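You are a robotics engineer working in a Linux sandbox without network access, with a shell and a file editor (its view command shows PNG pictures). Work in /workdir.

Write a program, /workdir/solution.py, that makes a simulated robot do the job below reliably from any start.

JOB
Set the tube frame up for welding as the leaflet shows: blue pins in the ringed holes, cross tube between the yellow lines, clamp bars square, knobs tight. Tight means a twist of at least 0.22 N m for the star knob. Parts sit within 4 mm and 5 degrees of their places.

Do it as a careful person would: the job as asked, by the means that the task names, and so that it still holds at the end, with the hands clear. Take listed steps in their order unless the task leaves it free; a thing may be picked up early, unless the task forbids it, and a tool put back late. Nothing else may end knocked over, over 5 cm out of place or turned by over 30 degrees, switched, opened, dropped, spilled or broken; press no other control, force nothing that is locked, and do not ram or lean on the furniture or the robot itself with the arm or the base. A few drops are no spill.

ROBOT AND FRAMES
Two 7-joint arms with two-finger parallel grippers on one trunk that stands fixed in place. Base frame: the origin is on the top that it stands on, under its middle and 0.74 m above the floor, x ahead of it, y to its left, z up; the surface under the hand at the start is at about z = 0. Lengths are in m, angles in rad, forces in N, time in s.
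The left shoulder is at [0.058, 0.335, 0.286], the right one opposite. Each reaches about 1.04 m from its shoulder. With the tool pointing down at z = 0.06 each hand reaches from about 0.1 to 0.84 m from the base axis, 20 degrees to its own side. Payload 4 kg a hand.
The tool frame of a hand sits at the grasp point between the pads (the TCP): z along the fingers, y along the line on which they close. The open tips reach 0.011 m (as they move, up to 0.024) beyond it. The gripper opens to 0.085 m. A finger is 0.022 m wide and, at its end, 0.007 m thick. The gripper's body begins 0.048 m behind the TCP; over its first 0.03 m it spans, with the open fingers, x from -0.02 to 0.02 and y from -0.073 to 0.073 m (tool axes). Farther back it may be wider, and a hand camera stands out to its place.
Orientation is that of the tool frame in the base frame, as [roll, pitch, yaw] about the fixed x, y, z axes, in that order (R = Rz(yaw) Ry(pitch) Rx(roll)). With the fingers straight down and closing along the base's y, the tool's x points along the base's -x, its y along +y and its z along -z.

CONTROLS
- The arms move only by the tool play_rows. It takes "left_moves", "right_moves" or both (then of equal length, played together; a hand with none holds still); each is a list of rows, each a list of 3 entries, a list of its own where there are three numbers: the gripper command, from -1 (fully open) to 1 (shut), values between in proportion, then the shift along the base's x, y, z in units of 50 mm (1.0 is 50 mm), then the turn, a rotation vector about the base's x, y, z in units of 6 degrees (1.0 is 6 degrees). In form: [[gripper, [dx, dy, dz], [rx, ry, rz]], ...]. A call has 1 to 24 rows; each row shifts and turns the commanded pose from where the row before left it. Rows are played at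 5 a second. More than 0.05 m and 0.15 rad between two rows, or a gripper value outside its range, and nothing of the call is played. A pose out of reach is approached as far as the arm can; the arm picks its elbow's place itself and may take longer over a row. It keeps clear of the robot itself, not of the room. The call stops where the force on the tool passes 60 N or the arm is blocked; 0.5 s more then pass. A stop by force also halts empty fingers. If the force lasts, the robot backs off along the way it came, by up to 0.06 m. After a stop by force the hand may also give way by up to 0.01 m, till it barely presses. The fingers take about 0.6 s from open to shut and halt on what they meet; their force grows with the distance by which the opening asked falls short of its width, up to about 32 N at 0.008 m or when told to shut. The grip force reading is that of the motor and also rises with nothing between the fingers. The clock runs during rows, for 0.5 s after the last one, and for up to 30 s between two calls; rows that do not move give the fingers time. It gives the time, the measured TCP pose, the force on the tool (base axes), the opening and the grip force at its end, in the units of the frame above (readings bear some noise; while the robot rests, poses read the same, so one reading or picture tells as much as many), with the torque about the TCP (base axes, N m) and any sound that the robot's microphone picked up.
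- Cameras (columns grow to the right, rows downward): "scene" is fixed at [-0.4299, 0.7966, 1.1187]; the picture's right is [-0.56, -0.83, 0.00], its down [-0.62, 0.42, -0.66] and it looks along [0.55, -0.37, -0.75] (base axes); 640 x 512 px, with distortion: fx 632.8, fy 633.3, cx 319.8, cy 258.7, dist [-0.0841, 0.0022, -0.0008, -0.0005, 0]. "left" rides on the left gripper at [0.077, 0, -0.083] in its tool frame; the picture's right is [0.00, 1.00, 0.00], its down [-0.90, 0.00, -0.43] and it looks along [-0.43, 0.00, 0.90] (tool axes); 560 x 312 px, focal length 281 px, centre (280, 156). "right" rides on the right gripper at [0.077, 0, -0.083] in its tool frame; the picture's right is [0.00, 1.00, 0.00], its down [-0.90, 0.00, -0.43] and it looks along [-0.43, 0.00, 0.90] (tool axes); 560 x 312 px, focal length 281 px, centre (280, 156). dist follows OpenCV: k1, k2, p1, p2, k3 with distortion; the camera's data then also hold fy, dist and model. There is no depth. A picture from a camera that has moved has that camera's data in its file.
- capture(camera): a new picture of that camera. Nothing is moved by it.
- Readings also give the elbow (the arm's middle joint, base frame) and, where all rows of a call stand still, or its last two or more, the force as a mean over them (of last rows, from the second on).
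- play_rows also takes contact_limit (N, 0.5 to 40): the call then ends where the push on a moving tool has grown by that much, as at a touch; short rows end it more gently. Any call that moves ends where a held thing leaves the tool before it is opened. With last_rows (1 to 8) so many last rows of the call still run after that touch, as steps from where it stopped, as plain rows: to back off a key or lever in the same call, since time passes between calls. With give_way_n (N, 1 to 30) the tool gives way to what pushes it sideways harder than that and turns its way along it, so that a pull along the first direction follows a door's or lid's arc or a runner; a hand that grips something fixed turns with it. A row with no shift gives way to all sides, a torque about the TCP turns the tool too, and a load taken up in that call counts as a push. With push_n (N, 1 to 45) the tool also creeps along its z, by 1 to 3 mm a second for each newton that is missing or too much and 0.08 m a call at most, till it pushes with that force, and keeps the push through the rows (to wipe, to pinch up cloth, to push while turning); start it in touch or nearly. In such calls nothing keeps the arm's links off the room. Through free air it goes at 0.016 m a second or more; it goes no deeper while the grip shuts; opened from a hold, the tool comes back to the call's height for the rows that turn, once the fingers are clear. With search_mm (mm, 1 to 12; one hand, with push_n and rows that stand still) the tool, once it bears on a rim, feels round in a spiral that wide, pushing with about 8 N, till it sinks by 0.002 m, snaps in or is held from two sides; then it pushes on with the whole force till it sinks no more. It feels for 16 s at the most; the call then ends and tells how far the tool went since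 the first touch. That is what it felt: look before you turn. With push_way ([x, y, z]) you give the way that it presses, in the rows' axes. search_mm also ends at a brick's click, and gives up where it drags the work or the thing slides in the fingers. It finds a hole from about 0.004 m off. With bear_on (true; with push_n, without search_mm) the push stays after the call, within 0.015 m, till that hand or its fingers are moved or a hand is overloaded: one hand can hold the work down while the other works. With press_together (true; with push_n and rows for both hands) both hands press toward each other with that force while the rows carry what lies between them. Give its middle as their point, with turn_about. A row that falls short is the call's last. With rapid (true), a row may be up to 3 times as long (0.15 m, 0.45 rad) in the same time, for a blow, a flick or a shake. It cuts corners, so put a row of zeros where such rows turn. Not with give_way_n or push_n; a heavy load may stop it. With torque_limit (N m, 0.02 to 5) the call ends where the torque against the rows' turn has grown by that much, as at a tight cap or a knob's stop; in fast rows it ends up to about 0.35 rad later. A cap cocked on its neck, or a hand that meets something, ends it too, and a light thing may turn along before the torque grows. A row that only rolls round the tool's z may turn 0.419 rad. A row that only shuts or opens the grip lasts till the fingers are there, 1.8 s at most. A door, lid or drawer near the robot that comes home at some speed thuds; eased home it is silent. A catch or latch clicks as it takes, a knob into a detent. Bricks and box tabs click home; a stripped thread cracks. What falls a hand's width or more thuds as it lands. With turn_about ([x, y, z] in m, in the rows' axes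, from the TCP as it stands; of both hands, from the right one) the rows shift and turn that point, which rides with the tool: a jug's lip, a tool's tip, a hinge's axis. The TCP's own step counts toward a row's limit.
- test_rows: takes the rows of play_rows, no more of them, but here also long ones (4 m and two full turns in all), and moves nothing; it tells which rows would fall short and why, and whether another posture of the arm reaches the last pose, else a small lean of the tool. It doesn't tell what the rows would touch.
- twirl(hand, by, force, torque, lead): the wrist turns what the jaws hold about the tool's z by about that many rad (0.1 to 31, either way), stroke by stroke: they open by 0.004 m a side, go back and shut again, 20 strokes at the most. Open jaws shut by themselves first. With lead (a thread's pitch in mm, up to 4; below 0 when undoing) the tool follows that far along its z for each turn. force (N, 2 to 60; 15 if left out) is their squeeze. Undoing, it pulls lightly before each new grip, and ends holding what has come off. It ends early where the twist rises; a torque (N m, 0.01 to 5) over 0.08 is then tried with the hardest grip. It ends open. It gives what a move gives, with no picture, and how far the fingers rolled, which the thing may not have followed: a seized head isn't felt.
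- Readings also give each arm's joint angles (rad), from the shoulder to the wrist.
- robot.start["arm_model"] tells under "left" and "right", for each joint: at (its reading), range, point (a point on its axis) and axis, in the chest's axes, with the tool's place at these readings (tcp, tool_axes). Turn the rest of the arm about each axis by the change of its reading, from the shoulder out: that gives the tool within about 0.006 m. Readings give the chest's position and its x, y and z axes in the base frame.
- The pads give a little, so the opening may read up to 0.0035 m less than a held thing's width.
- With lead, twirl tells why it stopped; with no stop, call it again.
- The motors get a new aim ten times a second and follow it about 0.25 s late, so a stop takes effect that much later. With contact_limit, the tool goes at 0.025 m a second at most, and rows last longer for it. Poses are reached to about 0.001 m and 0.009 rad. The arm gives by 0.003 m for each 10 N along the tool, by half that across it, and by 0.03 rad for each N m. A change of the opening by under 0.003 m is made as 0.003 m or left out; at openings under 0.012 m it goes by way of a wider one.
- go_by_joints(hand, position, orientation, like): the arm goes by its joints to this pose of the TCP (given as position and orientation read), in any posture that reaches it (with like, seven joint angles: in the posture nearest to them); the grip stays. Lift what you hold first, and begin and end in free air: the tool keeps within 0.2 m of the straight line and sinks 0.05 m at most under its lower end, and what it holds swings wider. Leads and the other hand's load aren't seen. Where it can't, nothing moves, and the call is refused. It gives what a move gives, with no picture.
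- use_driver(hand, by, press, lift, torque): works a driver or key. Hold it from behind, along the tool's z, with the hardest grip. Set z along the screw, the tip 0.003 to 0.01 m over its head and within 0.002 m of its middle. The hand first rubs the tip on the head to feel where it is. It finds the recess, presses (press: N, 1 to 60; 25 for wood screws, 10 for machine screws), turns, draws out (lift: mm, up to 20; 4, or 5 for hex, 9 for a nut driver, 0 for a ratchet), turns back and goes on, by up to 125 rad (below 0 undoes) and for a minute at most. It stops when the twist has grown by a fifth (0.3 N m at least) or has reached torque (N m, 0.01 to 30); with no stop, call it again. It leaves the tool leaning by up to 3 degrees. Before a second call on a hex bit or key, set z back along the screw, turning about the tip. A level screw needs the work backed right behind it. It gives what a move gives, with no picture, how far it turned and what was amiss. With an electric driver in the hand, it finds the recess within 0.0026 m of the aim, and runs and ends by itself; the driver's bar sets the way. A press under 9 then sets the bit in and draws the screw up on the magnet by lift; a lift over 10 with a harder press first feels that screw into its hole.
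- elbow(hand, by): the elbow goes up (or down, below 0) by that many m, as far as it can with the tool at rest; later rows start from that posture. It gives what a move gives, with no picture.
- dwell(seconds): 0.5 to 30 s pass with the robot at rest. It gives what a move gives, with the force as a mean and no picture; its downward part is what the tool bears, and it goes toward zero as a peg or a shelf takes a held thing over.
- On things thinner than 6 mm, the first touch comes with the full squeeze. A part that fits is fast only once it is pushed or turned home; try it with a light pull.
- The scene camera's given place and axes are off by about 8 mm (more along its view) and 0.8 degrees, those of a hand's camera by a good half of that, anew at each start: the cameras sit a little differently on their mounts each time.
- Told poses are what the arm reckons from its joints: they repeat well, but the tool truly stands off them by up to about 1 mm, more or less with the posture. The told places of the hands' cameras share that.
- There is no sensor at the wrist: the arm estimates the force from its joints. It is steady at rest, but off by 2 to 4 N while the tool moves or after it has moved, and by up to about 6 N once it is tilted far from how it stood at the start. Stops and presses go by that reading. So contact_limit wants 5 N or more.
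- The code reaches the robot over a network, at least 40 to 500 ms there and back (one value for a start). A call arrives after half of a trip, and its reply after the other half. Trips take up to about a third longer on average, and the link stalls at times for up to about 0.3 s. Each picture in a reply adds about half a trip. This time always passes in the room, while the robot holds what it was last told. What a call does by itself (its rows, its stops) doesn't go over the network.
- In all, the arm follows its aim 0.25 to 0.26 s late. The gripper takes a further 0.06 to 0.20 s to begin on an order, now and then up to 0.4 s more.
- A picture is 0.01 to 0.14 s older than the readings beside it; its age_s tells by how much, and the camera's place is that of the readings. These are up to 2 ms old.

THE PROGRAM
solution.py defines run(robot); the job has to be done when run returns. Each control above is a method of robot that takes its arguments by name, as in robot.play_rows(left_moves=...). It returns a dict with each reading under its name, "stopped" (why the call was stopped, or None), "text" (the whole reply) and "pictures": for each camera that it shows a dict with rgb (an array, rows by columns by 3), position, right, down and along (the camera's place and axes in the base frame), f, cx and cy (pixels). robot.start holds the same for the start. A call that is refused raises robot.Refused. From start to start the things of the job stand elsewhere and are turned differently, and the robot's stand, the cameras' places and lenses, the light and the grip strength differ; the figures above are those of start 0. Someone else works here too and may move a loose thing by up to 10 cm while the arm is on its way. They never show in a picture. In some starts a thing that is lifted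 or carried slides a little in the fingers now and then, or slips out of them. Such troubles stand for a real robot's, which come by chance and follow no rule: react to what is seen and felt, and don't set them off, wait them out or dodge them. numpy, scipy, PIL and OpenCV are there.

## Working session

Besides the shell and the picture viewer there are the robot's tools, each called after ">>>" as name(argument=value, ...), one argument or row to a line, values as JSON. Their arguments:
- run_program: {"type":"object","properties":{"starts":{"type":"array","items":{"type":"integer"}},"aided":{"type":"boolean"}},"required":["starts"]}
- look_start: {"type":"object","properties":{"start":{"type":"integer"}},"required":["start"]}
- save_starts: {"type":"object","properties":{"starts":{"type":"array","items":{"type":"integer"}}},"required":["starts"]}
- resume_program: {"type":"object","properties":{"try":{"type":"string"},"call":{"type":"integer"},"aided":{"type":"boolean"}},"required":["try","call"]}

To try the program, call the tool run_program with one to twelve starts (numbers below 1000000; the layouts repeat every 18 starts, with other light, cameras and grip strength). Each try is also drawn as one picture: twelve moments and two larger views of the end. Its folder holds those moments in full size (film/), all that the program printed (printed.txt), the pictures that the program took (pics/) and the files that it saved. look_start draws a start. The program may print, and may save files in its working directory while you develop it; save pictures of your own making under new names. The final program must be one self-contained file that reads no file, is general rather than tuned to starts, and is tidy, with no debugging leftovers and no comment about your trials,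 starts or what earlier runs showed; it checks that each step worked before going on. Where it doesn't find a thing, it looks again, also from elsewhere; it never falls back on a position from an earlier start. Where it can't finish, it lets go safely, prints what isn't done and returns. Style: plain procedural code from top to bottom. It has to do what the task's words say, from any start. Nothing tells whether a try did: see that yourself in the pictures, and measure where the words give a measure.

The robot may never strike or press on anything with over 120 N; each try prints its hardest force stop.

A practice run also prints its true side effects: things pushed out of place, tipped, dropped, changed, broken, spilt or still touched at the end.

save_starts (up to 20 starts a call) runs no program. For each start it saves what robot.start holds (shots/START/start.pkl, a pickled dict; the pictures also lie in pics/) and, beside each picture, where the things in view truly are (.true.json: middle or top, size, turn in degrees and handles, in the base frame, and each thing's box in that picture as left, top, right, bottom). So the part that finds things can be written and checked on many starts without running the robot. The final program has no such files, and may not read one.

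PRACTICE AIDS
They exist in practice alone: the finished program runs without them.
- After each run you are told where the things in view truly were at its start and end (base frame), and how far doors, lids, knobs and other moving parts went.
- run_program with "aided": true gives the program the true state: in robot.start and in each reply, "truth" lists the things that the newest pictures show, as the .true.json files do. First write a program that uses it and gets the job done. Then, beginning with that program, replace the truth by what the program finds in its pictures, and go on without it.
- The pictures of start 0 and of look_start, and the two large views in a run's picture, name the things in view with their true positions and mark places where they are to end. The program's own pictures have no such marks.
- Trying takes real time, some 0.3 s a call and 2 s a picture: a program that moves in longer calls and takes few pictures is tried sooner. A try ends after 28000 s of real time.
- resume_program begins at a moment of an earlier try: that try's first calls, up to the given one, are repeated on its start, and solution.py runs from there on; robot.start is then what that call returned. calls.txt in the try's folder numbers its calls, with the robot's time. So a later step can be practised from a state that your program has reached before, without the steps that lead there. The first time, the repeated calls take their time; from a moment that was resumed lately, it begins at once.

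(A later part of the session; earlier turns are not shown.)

```bash
cd /workdir; cat src/10_head.py src/20_cam.py src/25_parts.py
```

```text
"""Set a tube frame up for welding: stop pins, tubes, cross tube, clamp bars, star knobs.

The hand cameras are first calibrated on the holes of the jig plate. Each part is then found in
their pictures, picked up, measured in the fingers, put in its place and checked there.
"""
import itertools
from types import SimpleNamespace

import cv2
import numpy as np
from scipy import ndimage
from scipy.optimize import least_squares
from scipy.spatial.transform import Rotation

# The jig, in its own frame: u along the long side, v away from the robot.
PLATE_TOP = 0.036
PLATE_HALF = (0.175, 0.125)
HOLES = np.array([(0.05 * i, 0.05 * j) for i in range(-3, 4) for j in range(-2, 3)])
RINGS = np.array([(-0.15, 0), (-0.1, 0.1), (-0.1, -0.1), (0.1, 0.1), (0.1, -0.1), (0.15, 0)])
STUDS = np.array([(-0.075, 0.0), (0.075, 0.0)])
STUD_HEIGHT = 0.046

# Half sizes of the parts (of a pin, its head). A mitred tube's long side is toward its +y.
HALF = {"pin": (0.0125, 0.0125, 0.011), "long tube": (0.1365, 0.01, 0.01),
        "short tube": (0.0865, 0.01, 0.01), "cross tube": (0.066, 0.01, 0.01),
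        "clamp bar": (0.086, 0.014, 0.005), "knob": (0.0225, 0.0225, 0.012)}
COUNT = {"pin": 6, "long tube": 2, "short tube": 2, "cross tube": 1, "clamp bar": 2, "knob": 2}
TUBES = ("long tube", "short tube", "cross tube")
MITRED = TUBES[:2]
ROUND = ("pin", "knob")
TONE = {"pin": "blue", "clamp bar": "red", "knob": "dark", **{kind: "pale" for kind in TUBES}}
PIN_BLOCK_TOP = 0.022
CLUTTER_TOP = 0.055

# How far a part's pose may be off in a fit: three shifts, three turns.
FLAT = (0.01, 0.01, 0, 0, 0, 0.3)
FREE = (0.01, 0.01, 0.01, 0.2, 0.2, 0.3)
SEATED = (0.01, 0.01, 0.0003, 0.002, 0.002, 0.2)

# Handling: how far above its seat a part can meet a rim, and the jaws' play round a part.
RIM = {"pin": 0.016, "long tube": 0.022, "short tube": 0.022, "cross tube": 0.02, "clamp bar": 0.026, "knob": 0.016}
HOVER = 0.07
PICK_PLAY, RELEASE_PLAY = 0.016, 0.012
KNOB_PITCH, KNOB_TORQUE = 1.25, 0.3

# The robot.
HANDS = ("left", "right")
SIDE = {"left": (-0.6, -0.19), "right": (0.19, 0.6)}
CAMERA_AT = np.array([0.077, 0.0, -0.083])
CAMERA_AXES = np.array([[0, 1, 0], [-0.9025, 0, -0.4307], [-0.4307, 0, 0.9025]]).T
UPPER_ARM, FOREARM, WRIST_BACK = 0.4208, 0.3143, 0.3095
FINGERS_DOWN = np.diag([-1.0, 1.0, -1.0])
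UP = np.array([0.0, 0.0, 1.0])

# The map of the bench top.
CELL = 0.004
MAP_CORNER = np.array([-0.5, -0.9])
MAP_POINTS = np.stack(np.meshgrid(np.arange(440) * CELL + MAP_CORNER[0], np.arange(520) * CELL + MAP_CORNER[1],
                                  [0.0]), axis=-1)[:, :, 0]

# What is known of the robot and the bench as the job goes on.
W = SimpleNamespace()


class Trouble(Exception):
    """A step did not go as planned."""


# ---------------------------------------------------------------- geometry

def wrap(angle):
    return (angle + np.pi) % (2 * np.pi) - np.pi


def unit(vectors):
    return vectors / np.maximum(np.linalg.norm(vectors, axis=-1, keepdims=True), 1e-12)


def heading(angle):
    return np.array([np.cos(angle), np.sin(angle), 0.0])


def bearing(vector):
    return np.arctan2(vector[1], vector[0])


def spin(angle):
    c, s = np.cos(angle), np.sin(angle)
    return np.array([[c, -s, 0], [s, c, 0], [0, 0, 1.0]])


def turned(vector):
    return Rotation.from_rotvec(vector).as_matrix()


def axes_of(poses):
    """Tool axes of poses (x, y, z, yaw, lean, roll).

    With no lean or roll the fingers point down and the camera is behind them as seen along yaw.
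    """
    return Rotation.from_euler("xyz", np.asarray(poses)[..., [5, 4, 3]] * [1, -1, 1]).as_matrix() @ FINGERS_DOWN


def pose_of(at, axes):
    angles = Rotation.from_matrix(axes @ FINGERS_DOWN).as_euler("xyz")
    return np.concatenate([at, angles[..., ::-1] * [1, -1, 1]], axis=-1)


def moved(pose, by):
    return pose + np.concatenate([by, np.zeros(3)])


def raised(pose, by):
    return moved(pose, by * UP)


def circle(radius, z=0.0, count=24):
    angles = np.arange(count) * 2 * np.pi / count
    return np.stack([radius * np.cos(angles), radius * np.sin(angles), np.full(count, z)], axis=1)


def on_plate(uv, height=0.0, plate=None):
    """Base-frame points for jig coordinates."""
    x, y, yaw = W.plate if plate is None else plate
    return np.array([x, y, PLATE_TOP + height]) + np.asarray(uv, float)[..., :2] @ spin(yaw)[:, :2].T


def to_plate(points):
    return (np.asarray(points)[..., :2] - W.plate[:2]) @ spin(W.plate[2])[:2, :2]


def over_plate(points, margin=0.0):
    return (np.abs(to_plate(points)) < np.add(PLATE_HALF, margin)).all(axis=-1)


# ---------------------------------------------------------------- cameras

def make_view(picture, hand, gap):
    told = np.array([picture["right"], picture["down"], picture["along"]], float).T
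    view = SimpleNamespace(
        hand=hand, gap=gap, rgb=np.asarray(picture["rgb"]), told_at=np.array(picture["position"], float),
        told_axes=Rotation.from_matrix(told).as_matrix(), f=picture["f"],
        centre=np.array([picture["cx"], picture["cy"]], float))
    view.tool_axes = view.told_axes @ CAMERA_AXES.T
    view.tool_at = view.told_at - view.tool_axes @ CAMERA_AT
    return corrected(view)


def corrected(view):
    """Apply the camera's calibration, and work out the tones in which the parts stand out by about 1."""
    view.fingers = finger_mask(mounted(view, W.mount[view.hand]))
    view.smooth = cv2.GaussianBlur(view.rgb.astype(np.float32), (0, 0), 0.6) / W.white[view.hand]
    red, green, blue = np.moveaxis(view.smooth, -1, 0)
    view.tones = {"blue": (blue - green) / np.sqrt(blue + green + 10) / 2.8,
                  "red": (red - 2 * green + blue) / np.sqrt(red + green + 10) / 3.8,
                  "pale": np.sqrt(red + 5) / 2.6,
                  "dark": -np.sqrt(red + green + blue + 5 * np.abs(cv2.blur(green - red, (3, 3))) + 15) / 6.5}
    return view


def mounted(view, mount):
    """Correct the told camera place by the measured error of its mount."""
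    view.at = view.told_at + view.told_axes @ mount[:3]
    view.axes = view.told_axes @ turned(mount[3:])
    return view


def project(view, points):
    local = (np.asarray(points) - view.at) @ view.axes
    return view.centre + view.f * local[..., :2] / np.maximum(local[..., 2:], 1e-3)


def back_project(view, pixels, z):
    flat = (np.asarray(pixels, float) - view.centre) / view.f
    rays = np.concatenate([flat, np.ones_like(flat[..., :1])], axis=-1) @ view.axes.T
    return view.at + rays * (z - view.at[2]) / np.minimum(rays[..., 2:], -1e-3)


def in_picture(view, pixels, margin=2):
    rows, columns = view.rgb.shape[:2]
    return ((pixels >= margin) & (pixels <= np.array([columns, rows]) - 1 - margin)).all(axis=-1)


def finger_mask(view):
    """1 where the hand's own fingers may be in the picture."""
    mask, tip, half = np.zeros(view.rgb.shape[:2], np.uint8), tip_length(view.gap), view.gap / 2
    stations = [(tip + 0.001, half, half + 0.009, 0.0125), (tip - 0.02, half, half + 0.013, 0.0125),
                (tip - 0.039, half, half + 0.026, 0.0145), (-0.035, half + 0.002, 0.072, 0.021), (-0.05, 0.01, 0.075, 0.021)]
    for side, k in itertools.product((-1, 1), range(len(stations) - 1)):
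        corners = np.array([(x * depth, side * y, z) for z, inner, outer, depth in stations[k:k + 2]
                            for x in (-1, 1) for y in (inner, outer)])
        pixels = project(view, view.tool_at + corners @ view.tool_axes.T)
        cv2.fillConvexPoly(mask, cv2.convexHull(np.round(pixels).astype(np.int32)), 1)
    return mask.astype(np.float32)


def in_view(view, pixels):
    """Whether pixels are in the picture and not behind the fingers."""
    return in_picture(view, pixels) & (sample(view.fingers, pixels) < 0.5)


def sample(image, pixels):
    flat = np.clip(pixels, -1000, 2000).reshape(-1, 2)
    grid = np.zeros((len(flat) // 256 + 1, 256, 2), np.float32)
    grid.reshape(-1, 2)[:len(flat)] = flat
    values = cv2.remap(image, grid, None, cv2.INTER_LINEAR, borderMode=cv2.BORDER_REPLICATE)
    return values.reshape((-1,) + image.shape[2:])[:len(flat)].reshape(np.shape(pixels)[:-1] + image.shape[2:])


def steepest(image, pixels, normals, reach):
    """Where a one-channel image rises most steeply along each normal: pixels, and how steeply."""
    steps = np.arange(-reach - 1, reach + 1.01, 0.25)
    profile = sample(image, pixels[..., None, :] + steps[:, None] * normals[..., None, :])
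    slope = ndimage.gaussian_filter1d(profile, 2.0, axis=-1, order=1, mode="nearest") * 4
    k = slope[..., 4:-4].argmax(axis=-1)[..., None] + 4
    before, peak, after = (np.take_along_axis(slope, k + d, axis=-1)[..., 0] for d in (-1, 0, 1))
    shift = np.clip(0.5 * (before - after) / np.minimum(before - 2 * peak + after, -1e-6), -1, 1)
    return pixels + (steps[k[..., 0]] + 0.25 * shift)[..., None] * normals, peak


def fit_circle(view, image, centre, radius, reach):
    """Centre, radius and scatter (pixels) of a level circle at whose rim the image rises outward."""
    ring = circle(1.0, count=32)
    pixels = project(view, centre + radius * ring)
    if not in_picture(view, pixels).all():
        return None
    along = np.roll(pixels, -1, axis=0) - np.roll(pixels, 1, axis=0)
    normals = along[:, ::-1] * [1, -1] / np.linalg.norm(along, axis=1, keepdims=True)
    normals *= np.sign(np.sum(normals * (pixels - pixels.mean(axis=0))))
    found, slope = steepest(image, pixels, normals, reach)
    rim = back_project(view, found, centre[2]) - centre
    pixel_size = radius / np.linalg.norm(pixels - pixels.mean(axis=0), axis=1).mean()
    design = np.column_stack([2 * rim[:, :2], np.ones(len(rim))])
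    weight = np.ones(len(rim))
    for _ in range(5):
        x, y, c = np.linalg.lstsq(design * weight[:, None], (rim ** 2).sum(axis=1) * weight, rcond=None)[0]
        size = np.sqrt(max(c + x * x + y * y, 1e-9))
        miss = (np.linalg.norm(rim - [x, y, 0], axis=1) - size) / pixel_size
        weight = 1 / np.sqrt(1 + (miss / 0.4) ** 4)
    return centre + [x, y, 0], size, np.quantile(np.abs(miss), 0.8), np.quantile(slope, 0.2)


# ---------------------------------------------------------------- the plate

def yellowness(view):
    red, green, blue = np.moveaxis(view.smooth, -1, 0)
    return np.minimum(red, 1.15 * green) - blue


def ring_candidates(view):
    """Places of yellow rings with a dark middle."""
    yellow = yellowness(view)
    mask = (yellow > 0.3 * view.smooth.max(axis=-1)) & (yellow > 25)
    contours, nesting = cv2.findContours(mask.astype(np.uint8), cv2.RETR_CCOMP, cv2.CHAIN_APPROX_NONE)
    places = []
    for k, contour in enumerate(contours):
        if nesting[0, k, 2] >= 0 and len(contour) > 15:
            rim = back_project(view, contour[:, 0], PLATE_TOP)
            radii = np.linalg.norm(rim - rim.mean(axis=0), axis=1)
            if 0.012 < radii.mean() < 0.020 and radii.std() < 0.0025:
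                places.append(rim.mean(axis=0)[:2])
    return np.array(places).reshape(-1, 2)


def plate_from_rings(places):
    """The plate's (x, y, yaw) that explains most rings; None with fewer than four."""
    best, most = None, 3.0
    for a, b in itertools.combinations(places, 2):
        for p, q in itertools.permutations(RINGS, 2):
            if abs(np.linalg.norm(b - a) - np.linalg.norm(q - p)) > 0.012:
                continue
            yaw = bearing(b - a) - bearing(q - p)
            middle = (a + b) / 2 - spin(yaw)[:2, :2] @ (p + q) / 2
            rings = on_plate(RINGS, plate=(*middle, yaw))[:, :2]
            miss = np.linalg.norm(rings[:, None] - places, axis=2).min(axis=1)
            score = np.sum(1 - 0.2 * miss[miss < 0.012] / 0.012)
            if score > most:
                facing = heading(yaw + np.pi / 2)[:2] @ middle > 0
                best, most = np.array([*middle, wrap(yaw if facing else yaw + np.pi)]), score
    return best


def plate_marks(view, plate, reach):
    """Jig coordinates and pixels of the rings and holes that show clearly."""
    grey, yellow = view.smooth.mean(axis=-1), -yellowness(view)
    marks, pixels = [], []
    for hole in HOLES:
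        ringed = np.abs(RINGS - hole).sum(axis=1).min() < 1e-6
        image, radius, steep = (yellow, 0.016, 6.0) if ringed else (grey, 0.0077, 2.0)
        fit = fit_circle(view, image, on_plate(hole, plate=plate), radius, reach)
        fit = fit and fit_circle(view, image, fit[0], radius, 2)
        if fit and abs(fit[1] - radius) < 0.0013 and fit[2] < 0.4 and fit[3] > steep:
            marks.append(hole)
            pixels.append(project(view, fit[0]))
    return np.array(marks).reshape(-1, 2), np.array(pixels).reshape(-1, 2)



# ---------------------------------------------------------------- the parts' shapes

def new_part(kind, at, axes):
    return SimpleNamespace(kind=kind, at=np.array(at, float), axes=np.array(axes, float), quality=0.0, shown=0.0,
                           views=[], sure=False)


def rings(*sizes, at=(0.0, 0.0, 0.0), count=20):
    return np.vstack([circle(radius, z, count) for radius, z in sizes]) + at


def bar_corners(kind):
    length, width, height = HALF[kind]
    cut = 2 * width if kind in MITRED else 0.0
    return np.array([(x * (length - cut * (y < 0)), y * width, z * height)
                     for z in (1, -1) for x, y in ((1, 1), (-1, 1), (-1, -1), (1, -1))])


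# Each part as convex pieces.
PIECES = {kind: [bar_corners(kind)] for kind in TUBES + ("clamp bar",)}
PIECES["pin"] = [rings((0.0125, -0.011), (0.0125, 0.009), (0.0105, 0.011)), rings((0.008, -0.011), (0.008, -0.0255), (0.0065, -0.027))]
PIECES["knob"] = [rings((0.0115, -0.012), (0.0115, 0.012))] + [
    rings((0.0072, -0.001), (0.008, 0.0003), (0.008, 0.0107), (0.0072, 0.012), at=at, count=14) for at in circle(0.0145, count=5)]


def corners_of(part, piece=None):
    return part.at + (np.vstack(PIECES[part.kind]) if piece is None else piece) @ part.axes.T


def spine_of(part):
    return part.at + np.linspace(-1, 1, 9)[:, None] * HALF[part.kind][0] * part.axes[:, 0]


def is_upright(part):
    return part.axes[2, 2] > 0.97


def in_pin_block(part):
    return part.kind == "pin" and is_upright(part) and abs(part.at[2] - 0.011 - PIN_BLOCK_TOP) < 0.003


def top_face(part):
    """The corners, in order, of the side of a tube or bar that faces up most."""
    corners = PIECES[part.kind][0]
    k = 1 + np.argmax(np.abs(part.axes[2, 1:]))
    face = corners[corners[:, k] * part.axes[2, k] > 0]
    return face[np.argsort(np.arctan2(face[:, 3 - k] / HALF[part.kind][3 - k], face[:, 0]))]


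def showing(part):
    """The pieces whose outlines can be seen, each with its tone. Of a shiny tube that is the top alone."""
    if part.kind in TUBES:
        return [(top_face(part), "pale")]
    pieces = [(piece, TONE[part.kind]) for piece in PIECES[part.kind]]
    if part.kind == "clamp bar" and is_upright(part):
        return pieces + [(circle(0.0044, 0.005, 16), "dark")]
    return pieces[:1] if part.kind == "pin" and is_upright(part) else pieces


def hull_of(pixels):
    """The convex outline of pixels: the numbers of its corners and the outward normals of its sides."""
    order = cv2.convexHull(pixels.astype(np.float32), returnPoints=False)[:, 0]
    sides = pixels[np.roll(order, -1)] - pixels[order]
    return order, unit(sides[:, ::-1] * [1, -1])


def outside_by(corners, pixels):
    """How far pixels are outside the convex outline of corners."""
    order, normals = hull_of(corners)
    return (pixels @ normals.T - np.sum(corners[order] * normals, axis=1)).max(axis=-1)


def hiders(part, view):
    """The other known parts close to this one in the picture, as (pixels of their corners, top)."""
    own, near = project(view, corners_of(part)), []
    for other in W.parts:
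        corners = corners_of(other)
        pixels = project(view, corners)
        if not same_part(part, other) and (pixels.min(axis=0) < own.max(axis=0) + 8).all() and (
                pixels.max(axis=0) > own.min(axis=0) - 8).all():
            near.append((pixels, corners[:, 2].max()))
    return near


def same_part(part, other):
    return part.kind == other.kind and np.linalg.norm(part.at - other.at) < 0.016


def outline(part, view, hidden_by):
    """Samples along a part's outline in a view: points, pixels, outward normals, tones, and which ones show."""
    pieces = [(corners_of(part, piece), tone) for piece, tone in showing(part)]
    drawn = [project(view, corners) for corners, _ in pieces]
    samples = []
    for k, (corners, tone) in enumerate(pieces):
        order, normals = hull_of(drawn[k])
        after = np.roll(order, -1)
        counts = np.clip(np.linalg.norm(drawn[k][after] - drawn[k][order], axis=1) / 2.5, 1, 14).astype(int)
        side = np.repeat(np.arange(len(order)), counts)
        share = (np.arange(len(side)) - (np.cumsum(counts) - counts)[side] + 1) / (counts[side] + 1)
        points = corners[order][side] + share[:, None] * (corners[after] - corners[order])[side]
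        pixels = project(view, points)
        free = np.ones(len(points), bool)
        for j, (_, other_tone) in enumerate(pieces):
            if j != k and other_tone == tone:
                free &= outside_by(drawn[j], pixels) > 0.7
        samples.append((points[free], pixels[free], normals[side][free], np.full(free.sum(), tone)))
    points, pixels, normals, tones = (np.concatenate(column) for column in zip(*samples))
    shown = in_view(view, pixels + 2 * normals) & unhidden(view.at[None], points)[0]
    for corners, top in hidden_by:
        shown &= (points[:, 2] > top + 0.003) | (outside_by(corners, pixels) > 2.5)
    return points, pixels, normals, tones, shown


def outline_misses(part, view, hidden_by, reach):
    """For the outline's samples that show: how the pose moves them, how far off the picture's edge is
    (in m at the part), and how clear that edge is; also the share of the outline that shows."""
    points, pixels, normals, tones, shown = outline(part, view, hidden_by)
    points, pixels, normals, tones = points[shown], pixels[shown], normals[shown], tones[shown]
    local = (points - view.at) @ view.axes
    pixel_size = np.linalg.norm(part.at - view.at) / view.f
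    miss, clear = np.zeros((2, len(points)))
    for tone in set(tones):
        some = tones == tone
        found, slope = steepest(view.tones[tone], pixels[some], -normals[some], np.ceil(max(2, reach / pixel_size)))
        miss[some], clear[some] = np.sum((found - pixels[some]) * normals[some], axis=1), np.clip(slope / 0.08 - 0.2, 0, 1)
    push = np.column_stack([normals, -np.sum(normals * local[:, :2], axis=1) / local[:, 2]]) @ view.axes.T
    push *= (view.f / local[:, 2])[:, None]
    tolerance = 0.6 + 0.001 / pixel_size
    return np.hstack([push, np.cross(points - part.at, push)]) / tolerance, miss / tolerance, clear, shown.mean()


def shows(view, points):
    return in_view(view, project(view, points)) & unhidden(view.at[None], points)[0]


def fitted(part, views, freedom, reaches=(0.006, 0.003, 0.002), frame=np.eye(3)):
    """A copy of the part, moved to match its outline in the views.

    freedom tells how far it may be off: three shifts and three turns, along the axes of frame.
    """
    part, total = new_part(part.kind, part.at, part.axes), np.zeros(6)
    views = [view for view in views if shows(view, spine_of(part)).any()]
    hidden = [hiders(part, view) for view in views]
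    stiffness, both = np.diag(1 / np.square(np.maximum(freedom, 1e-7))), np.kron(np.eye(2), frame)
    for reach in (*reaches, 0.002) if views else ():
        rows, misses, clears, shares = zip(*[outline_misses(part, view, hidden_by, reach)
                                             for view, hidden_by in zip(views, hidden)])
        rows, misses, clears, step = np.vstack(rows) @ both, np.concatenate(misses), np.concatenate(clears), np.zeros(6)
        for scale in (reach / 0.001, reach / 0.002, 0.6, 0.6):
            weight = clears / (1 + ((misses - rows @ step) / scale) ** 2) ** 2
            step = np.linalg.solve(rows.T * weight @ rows + stiffness, rows.T * weight @ misses - stiffness @ total)
        total += step
        part.at, part.axes = part.at + frame @ step[:3], turned(frame @ step[3:]) @ part.axes
        part.quality = np.sum(clears * (np.abs(misses - rows @ step) < 1)) / max(len(misses), 12)
        part.shown, part.views = max(shares), views
    return part
```

```bash
cd /workdir; cat src/27_find.py src/30_arm.py
```

```text
# ---------------------------------------------------------------- finding parts in pictures

def depth_below(kind, axes):
    """How far a part with these axes reaches below its middle; a pin's shank may be in a hole."""
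    pieces = PIECES[kind][:1] if kind == "pin" else PIECES[kind]
    return -(np.vstack(pieces) @ axes[2]).min()


def levels_under(kind, point):
    """The heights on which a part may rest here, the likeliest first."""
    if over_plate(point, 0.005):
        return [PLATE_TOP + rise for rise in {"pin": (0, 0.016, 0.02), "knob": (0.03, 0, 0.02)}.get(kind, (0, 0.02))]
    return [PIN_BLOCK_TOP, 0.0, 0.016] if kind == "pin" else [0.0, PIN_BLOCK_TOP]


def canonical(part):
    """The same part, with those of its alike axes that put z up most and, for a pin, y level."""
    if part.kind == "pin":
        side = np.cross(UP, part.axes[:, 2]) + [0, 1e-9, 0]
        part.axes = np.column_stack([np.cross(unit(side), part.axes[:, 2]), unit(side), part.axes[:, 2]])
    elif part.kind != "knob":
        alike = [np.eye(3), turned([0, np.pi, 0])]
        alike += [turned([side * np.pi / 2, 0, 0]) for side in (-1, 1) if part.kind == "cross tube"]
        part.axes = max((part.axes @ turn for turn in alike), key=lambda axes: axes[2, 2])
    return part


def laid_flat(part):
    """The part on its nearest flat side, on the nearest level that may bear it."""
    if part.kind in ROUND and abs(part.axes[2, 2]) < 0.7:
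        up = unit(UP - part.axes[2, 2] * part.axes[:, 2])
    else:
        k = 2 if part.kind in ROUND else 1 + np.argmax(np.abs(part.axes[2, 1:]))
        up = part.axes[:, k] * np.sign(part.axes[2, k])
    axes = Rotation.align_vectors([UP], [up])[0].as_matrix() @ part.axes
    heights = np.add(levels_under(part.kind, part.at), depth_below(part.kind, axes))
    return new_part(part.kind, [*part.at[:2], heights[np.argmin(np.abs(heights - part.at[2]))]], axes)


def measured(part, views, reaches=(0.006, 0.003, 0.002)):
    """The part as it lies in the views: flat, unless it matches clearly better aslant."""
    flat = fitted(laid_flat(part), views, FLAT, reaches)
    if flat.quality > 0.92:
        return canonical(flat)
    free = fitted(part, views, FREE, reaches)
    flat = max(flat, fitted(laid_flat(free), views, FLAT, reaches[1:]), key=quality)
    return canonical(flat if flat.quality > free.quality - 0.12 else free)


def quality(part):
    return part.quality


def covered(view, pixel, kinds):
    """Whether a pixel belongs to a known part of these kinds."""
    return any(part.kind in kinds and outside_by(project(view, corners_of(part)), pixel) < 4 for part in W.parts)


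def on_bench(point):
    return block_distances(point, tall_obstacles()) > 0 and (np.abs(to_plate(point)) < (0.8, 0.5)).all()


def blobs(view, kind):
    """The pixels of patches that have a round part's tone and about its size, the clearest first."""
    radius, least, contrast = {"pin": (0.009, 0.45, 0.4), "knob": (0.017, -2.45, 0.22)}[kind]
    steps = np.arange(-1.3, 1.3, 0.0025 / view.at[2]) * view.at[2]
    points = np.stack(np.meshgrid(view.at[0] + steps, view.at[1] + steps, [0.03]), axis=-1)[:, :, 0]
    pixels, cells = project(view, points), radius / 0.0025
    tone = sample(view.tones[TONE[kind]], pixels)
    inside, blurred = cv2.GaussianBlur(tone, (0, 0), cells / 2), cv2.GaussianBlur(tone, (0, 0), 1.0)
    rim = [np.roll(blurred, np.round(step[:2]).astype(int), axis=(0, 1)) for step in circle(cells + 5.5, count=8)]
    score = (inside - np.sort(rim, axis=0)[5]) * (inside > least) * in_view(view, pixels)
    peaks = (score > contrast) & (score == ndimage.maximum_filter(score, int(3 * cells)))
    return [pixels[peaks][k] for k in np.argsort(-score[peaks]) if on_bench(points[peaks][k])]


def round_guesses(view, kind, pixel, fallen):
    """Poses that a pin or knob seen at this pixel may have; a fallen one may lie any way up."""
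    turns = [spin(yaw) for yaw in ((0.0,) if kind == "pin" else (0.0, 0.42, 0.84))]
    ways = [np.eye(3)]
    if fallen:
        ways += [turned([0, np.pi, 0])] + [spin(k * np.pi / 4) @ turned([0, tilt, 0])
                                           for tilt in (np.pi / 2, 0.7, 2.4) for k in range(8)]
    levels = levels_under(kind, back_project(view, pixel, 0.04))
    for way, turn, level in itertools.product(ways, turns, levels if fallen else levels[:1]):
        axes = way @ turn
        middle = back_project(view, pixel, level + depth_below(kind, axes))
        yield new_part(kind, middle + 0.004 * axes[:, 2] * (kind == "pin") * [1, 1, 0], axes)


def round_parts(views, kind, fallen):
    for view in views:
        for pixel in blobs(view, kind):
            if not covered(view, pixel, HALF):
                guesses = [(likeness(guess, views), guess) for guess in round_guesses(view, kind, pixel, fallen)]
                guesses = [guess for score, guess in sorted(guesses, key=lambda pair: -pair[0])[:6] if score > 0.35]
                if guesses:
                    yield max((measured(guess, views, (0.008, 0.005, 0.003)) for guess in guesses), key=quality)


def likeness(part, views):
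    """A quick and lenient measure of how well a part's outline matches the views."""
    steps = [np.zeros(5)]
    for view in views:
        if shows(view, part.at[None])[0]:
            _, pixels, normals, _, shown = outline(part, view, [])
            normals = normals * 0.004 * view.f / np.linalg.norm(part.at - view.at)
            tone = view.tones[TONE[part.kind]]
            steps.append(np.clip(sample(tone, pixels - normals) - sample(tone, pixels + normals), -0.5, 0.5)[shown])
    return np.concatenate(steps).mean() / 0.5


def edge_score(views, tone, points, outward):
    """How clearly the tone falls outward at each point, as a mean over the views that show it."""
    total, count = np.full(points.shape[:-1], 0.15), 0.5
    span = outward * (0.004 if tone == "red" else 0.0028)
    for view in views:
        inner, outer = project(view, points - span), project(view, points + span)
        shown = in_view(view, outer)
        total = total + shown * np.clip((sample(view.tones[tone], inner) - sample(view.tones[tone], outer)) / 0.4, -1, 1)
        count = count + shown
    return total / count


def straight_edges(view, tone):
    """The straight edges in a picture as pairs of pixels, the longest first."""
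    picture = np.clip(view.tones[tone] * 50 + (100 if tone == "red" else -50), 0, 255).astype(np.uint8)
    found = cv2.createLineSegmentDetector(scale=0.6).detect(picture)[0]
    edges = np.zeros((0, 2, 2)) if found is None else found.reshape(-1, 2, 2).astype(float)
    lengths = np.linalg.norm(edges[:, 1] - edges[:, 0], axis=1)
    return [edges[k] for k in np.argsort(-lengths) if lengths[k] > 22 and in_view(view, edges[k].mean(axis=0)[None])[0]]


def strip_along(edge, view, views, kind, fallen):
    """The middle and axes of a top face of this kind's width that has this edge; None if there is none."""
    _, width, height = HALF[kind]
    tops = np.add(levels_under(kind, back_project(view, edge.mean(axis=0), 0.04)), 2 * height)
    heights = [(top, top) for top in tops]
    if fallen:
        heights += list(itertools.product(np.arange(0.01, 0.11, 0.005), repeat=2))
    heights = np.array(heights * 2)
    ends = back_project(view, edge, heights[:, :, None])
    ends[len(ends) // 2:] = ends[len(ends) // 2:, ::-1]
    along = unit(ends[:, 1] - ends[:, 0])
    across = unit(np.cross(UP, along))
    middles = ends[:, :1] + np.linspace(0.1, 0.9, 6)[:, None] * (ends[:, 1:] - ends[:, :1]) + width * across[:, None]
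    views = [other for other in views if unhidden(other.at[None], middles[0]).all()]
    score = np.minimum(*[edge_score(views, TONE[kind], middles + side * width * across[:, None],
                                    side * across[:, None]).mean(axis=1) for side in (-1, 1)])
    k = np.argmax(score - 0.15 * np.abs(along[:, 2]) - (np.abs(along[:, 2]) > 0.65))
    if score[k] < 0.4 or not on_bench(middles[k].mean(axis=0)):
        return None
    return middles[k].mean(axis=0), np.column_stack([along[k], across[k], np.cross(along[k], across[k])])


def part_on_strip(middle, axes, views, kind, roll):
    """The part with its top face on a strip, shifted along it to where its outline matches best."""
    part = new_part(kind, middle - HALF[kind][2] * axes[:, 2], axes @ turned([roll, 0, 0]))
    face = corners_of(part, top_face(part))
    sides = np.roll(face, -1, axis=0) - face
    outward = unit(np.cross(sides, axes[:, 2]))
    outward *= np.sign(outward[0] @ (face[0] - middle))
    shifts = np.arange(-HALF[kind][0], HALF[kind][0], 0.002)[:, None] * axes[:, 0]
    points = face[:, None] + np.linspace(0.12, 0.88, 7)[:, None] * sides[:, None] + shifts[:, None, None]
    views = [view for view in views if unhidden(view.at[None], spine_of(part)).all()]
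    score = edge_score(views, TONE[kind], points, outward[:, None]).mean(axis=(1, 2))
    part.at, part.quality = part.at + shifts[np.argmax(score)], score.max() - 0.05 * abs(np.sin(roll))
    return part


def long_parts(views, kinds, fallen):
    rolls = {kind: [0.0, np.pi, np.pi / 2, -np.pi / 2][:4 if fallen else 2] if kind in MITRED else [0.0] for kind in kinds}
    for view in views:
        for edge in straight_edges(view, TONE[kinds[0]]):
            strip = not covered(view, edge.mean(axis=0), TUBES + kinds) and strip_along(edge, view, views, kinds[0], fallen)
            if strip:
                guess = max((part_on_strip(*strip, views, kind, roll) for kind in kinds for roll in rolls[kind]), key=quality)
                if guess.quality > 0.45:
                    yield measured(canonical(guess), views)


def known(kind):
    return [part for part in W.parts if part.kind == kind]


def forget(part):
    W.parts = [other for other in W.parts if other is not part]
    W.last_seen[part.kind] = part.at


def find_parts(views, kind, fallen=False):
    """Add the missing parts of this kind (of tubes, all kinds) that show in the views to the known ones."""
    kinds = tuple(other for other in (TUBES if kind in TUBES else (kind,)) if len(known(other)) < COUNT[other])
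    if not kinds:
        return
    first = len(W.parts)
    for part in round_parts(views, kind, fallen) if kind in ROUND else long_parts(views, kinds, fallen):
        if part.quality > 0.68 and part.shown > 0.5 and not any(same_part(part, other) for other in W.parts):
            W.parts.append(part)
    W.parts, found = W.parts[:first], W.parts[first:]
    for part in sorted(found, key=lambda part: -part.quality - 0.3 * part.shown - 0.1 * min(len(part.views), 2)):
        if len(known(part.kind)) < COUNT[part.kind]:
            part.sure = not fallen and part.quality > 0.88 and part.shown > 0.8 and part.axes[2, 2] > 0.9999
            W.parts.append(part)
    for view in views:
        update_map(view)


def update_map(view):
    """Lower the map where a view shows the green bench or a known part; the rest counts as clutter."""
    red, green, blue = np.moveaxis(cv2.blur(view.smooth, (3, 3)), -1, 0)
    bench = (green - red > 0.045 * (green + red)) & (np.abs(blue - green) < 0.08 * (blue + green))
    explained = np.zeros(bench.shape, np.uint8)
    for part in W.parts:
        if shows(view, spine_of(part)).any():
            cv2.fillConvexPoly(explained, cv2.convexHull(np.round(project(view, corners_of(part))).astype(np.int32)), 1)
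    near = np.linalg.norm(MAP_POINTS - view.at * [1, 1, 0], axis=-1) < 1.5 * view.at[2]
    pixels, heights = project(view, MAP_POINTS[near]), W.heights[near]
    shown = in_view(view, pixels)
    heights[shown & (sample(cv2.dilate(explained, np.ones((7, 7))), pixels) > 0) & (heights > PIN_BLOCK_TOP)] = 0
    heights[shown & (sample(cv2.erode(bench.astype(np.uint8), np.ones((2, 2))), pixels) > 0)] = 0
    W.heights[near] = heights
    W.heights[over_plate(MAP_POINTS, 0.004)] = 0
    for part in filter(in_pin_block, W.parts):
        distance = np.linalg.norm(MAP_POINTS - part.at * [1, 1, 0], axis=-1)
        W.heights[(distance < 0.022) | ((distance < 0.05) & (W.heights > 0))] = PIN_BLOCK_TOP
    for top in (PIN_BLOCK_TOP, CLUTTER_TOP):
        taken = cv2.morphologyEx((W.heights >= top).astype(np.uint8), cv2.MORPH_OPEN, np.ones((3, 3)))
        W.distance_to[top] = cv2.distanceTransform(1 - taken, cv2.DIST_L2, 5) * CELL - CELL / 2

# ---------------------------------------------------------------- driving the arms

def note(reply):
    W.now = reply
    return reply


def pose_now(hand):
    return pose_of(np.array(W.now[hand + "_position"], float),
                   Rotation.from_euler("xyz", W.now[hand + "_orientation"]).as_matrix())


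def opening(hand):
    return W.now[hand + "_finger_gap"]


def difference(goal, pose):
    change = goal - pose
    change[..., 3] = wrap(change[..., 3])
    return change


def line(start, end, step):
    """Poses along a straight move, close enough together to be one row each."""
    change = difference(end, start)
    count = int(np.ceil(max(np.linalg.norm(change[:3]) / step, np.linalg.norm(change[3:]) / 0.11, 1e-3)))
    return start + np.outer(np.arange(1, count + 1) / count, change)


def rows_through(hand, poses, step):
    """Rows for play_rows that lead from the present pose through the given ones."""
    rows, last = [], pose_now(hand)
    for goal in poses:
        for pose in line(last, goal, step):
            turn = Rotation.from_matrix(axes_of(pose) @ axes_of(last).T).as_rotvec()
            rows.append([W.grip[hand], ((pose - last)[:3] / 0.05).tolist(), (turn / np.radians(6)).tolist()])
            last = pose
    return rows


def still_row(hand):
    return [W.grip[hand], [0.0, 0.0, 0.0], [0.0, 0.0, 0.0]]


def play(hand, rows, **options):
    """Play rows, as many as there are; returns why they were stopped, if they were."""
    for k in range(0, len(rows), 24):
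        if note(W.robot.play_rows(**{hand + "_moves": rows[k:k + 24]}, **options))["stopped"]:
            return W.now["stopped"]
    return None


def set_jaws(hand, gap):
    W.grip[hand] = float(np.clip(1 - gap / 0.0425, -1, 1))
    play(hand, [still_row(hand)])


def shift(hand, goal, step=0.02, **options):
    """A straight move; returns why it was stopped, if it was."""
    return play(hand, rows_through(hand, [goal], step) + [still_row(hand)], **options)


def look(hand):
    return make_view(W.robot.capture(camera=hand)["pictures"][hand], hand, opening(hand))
```

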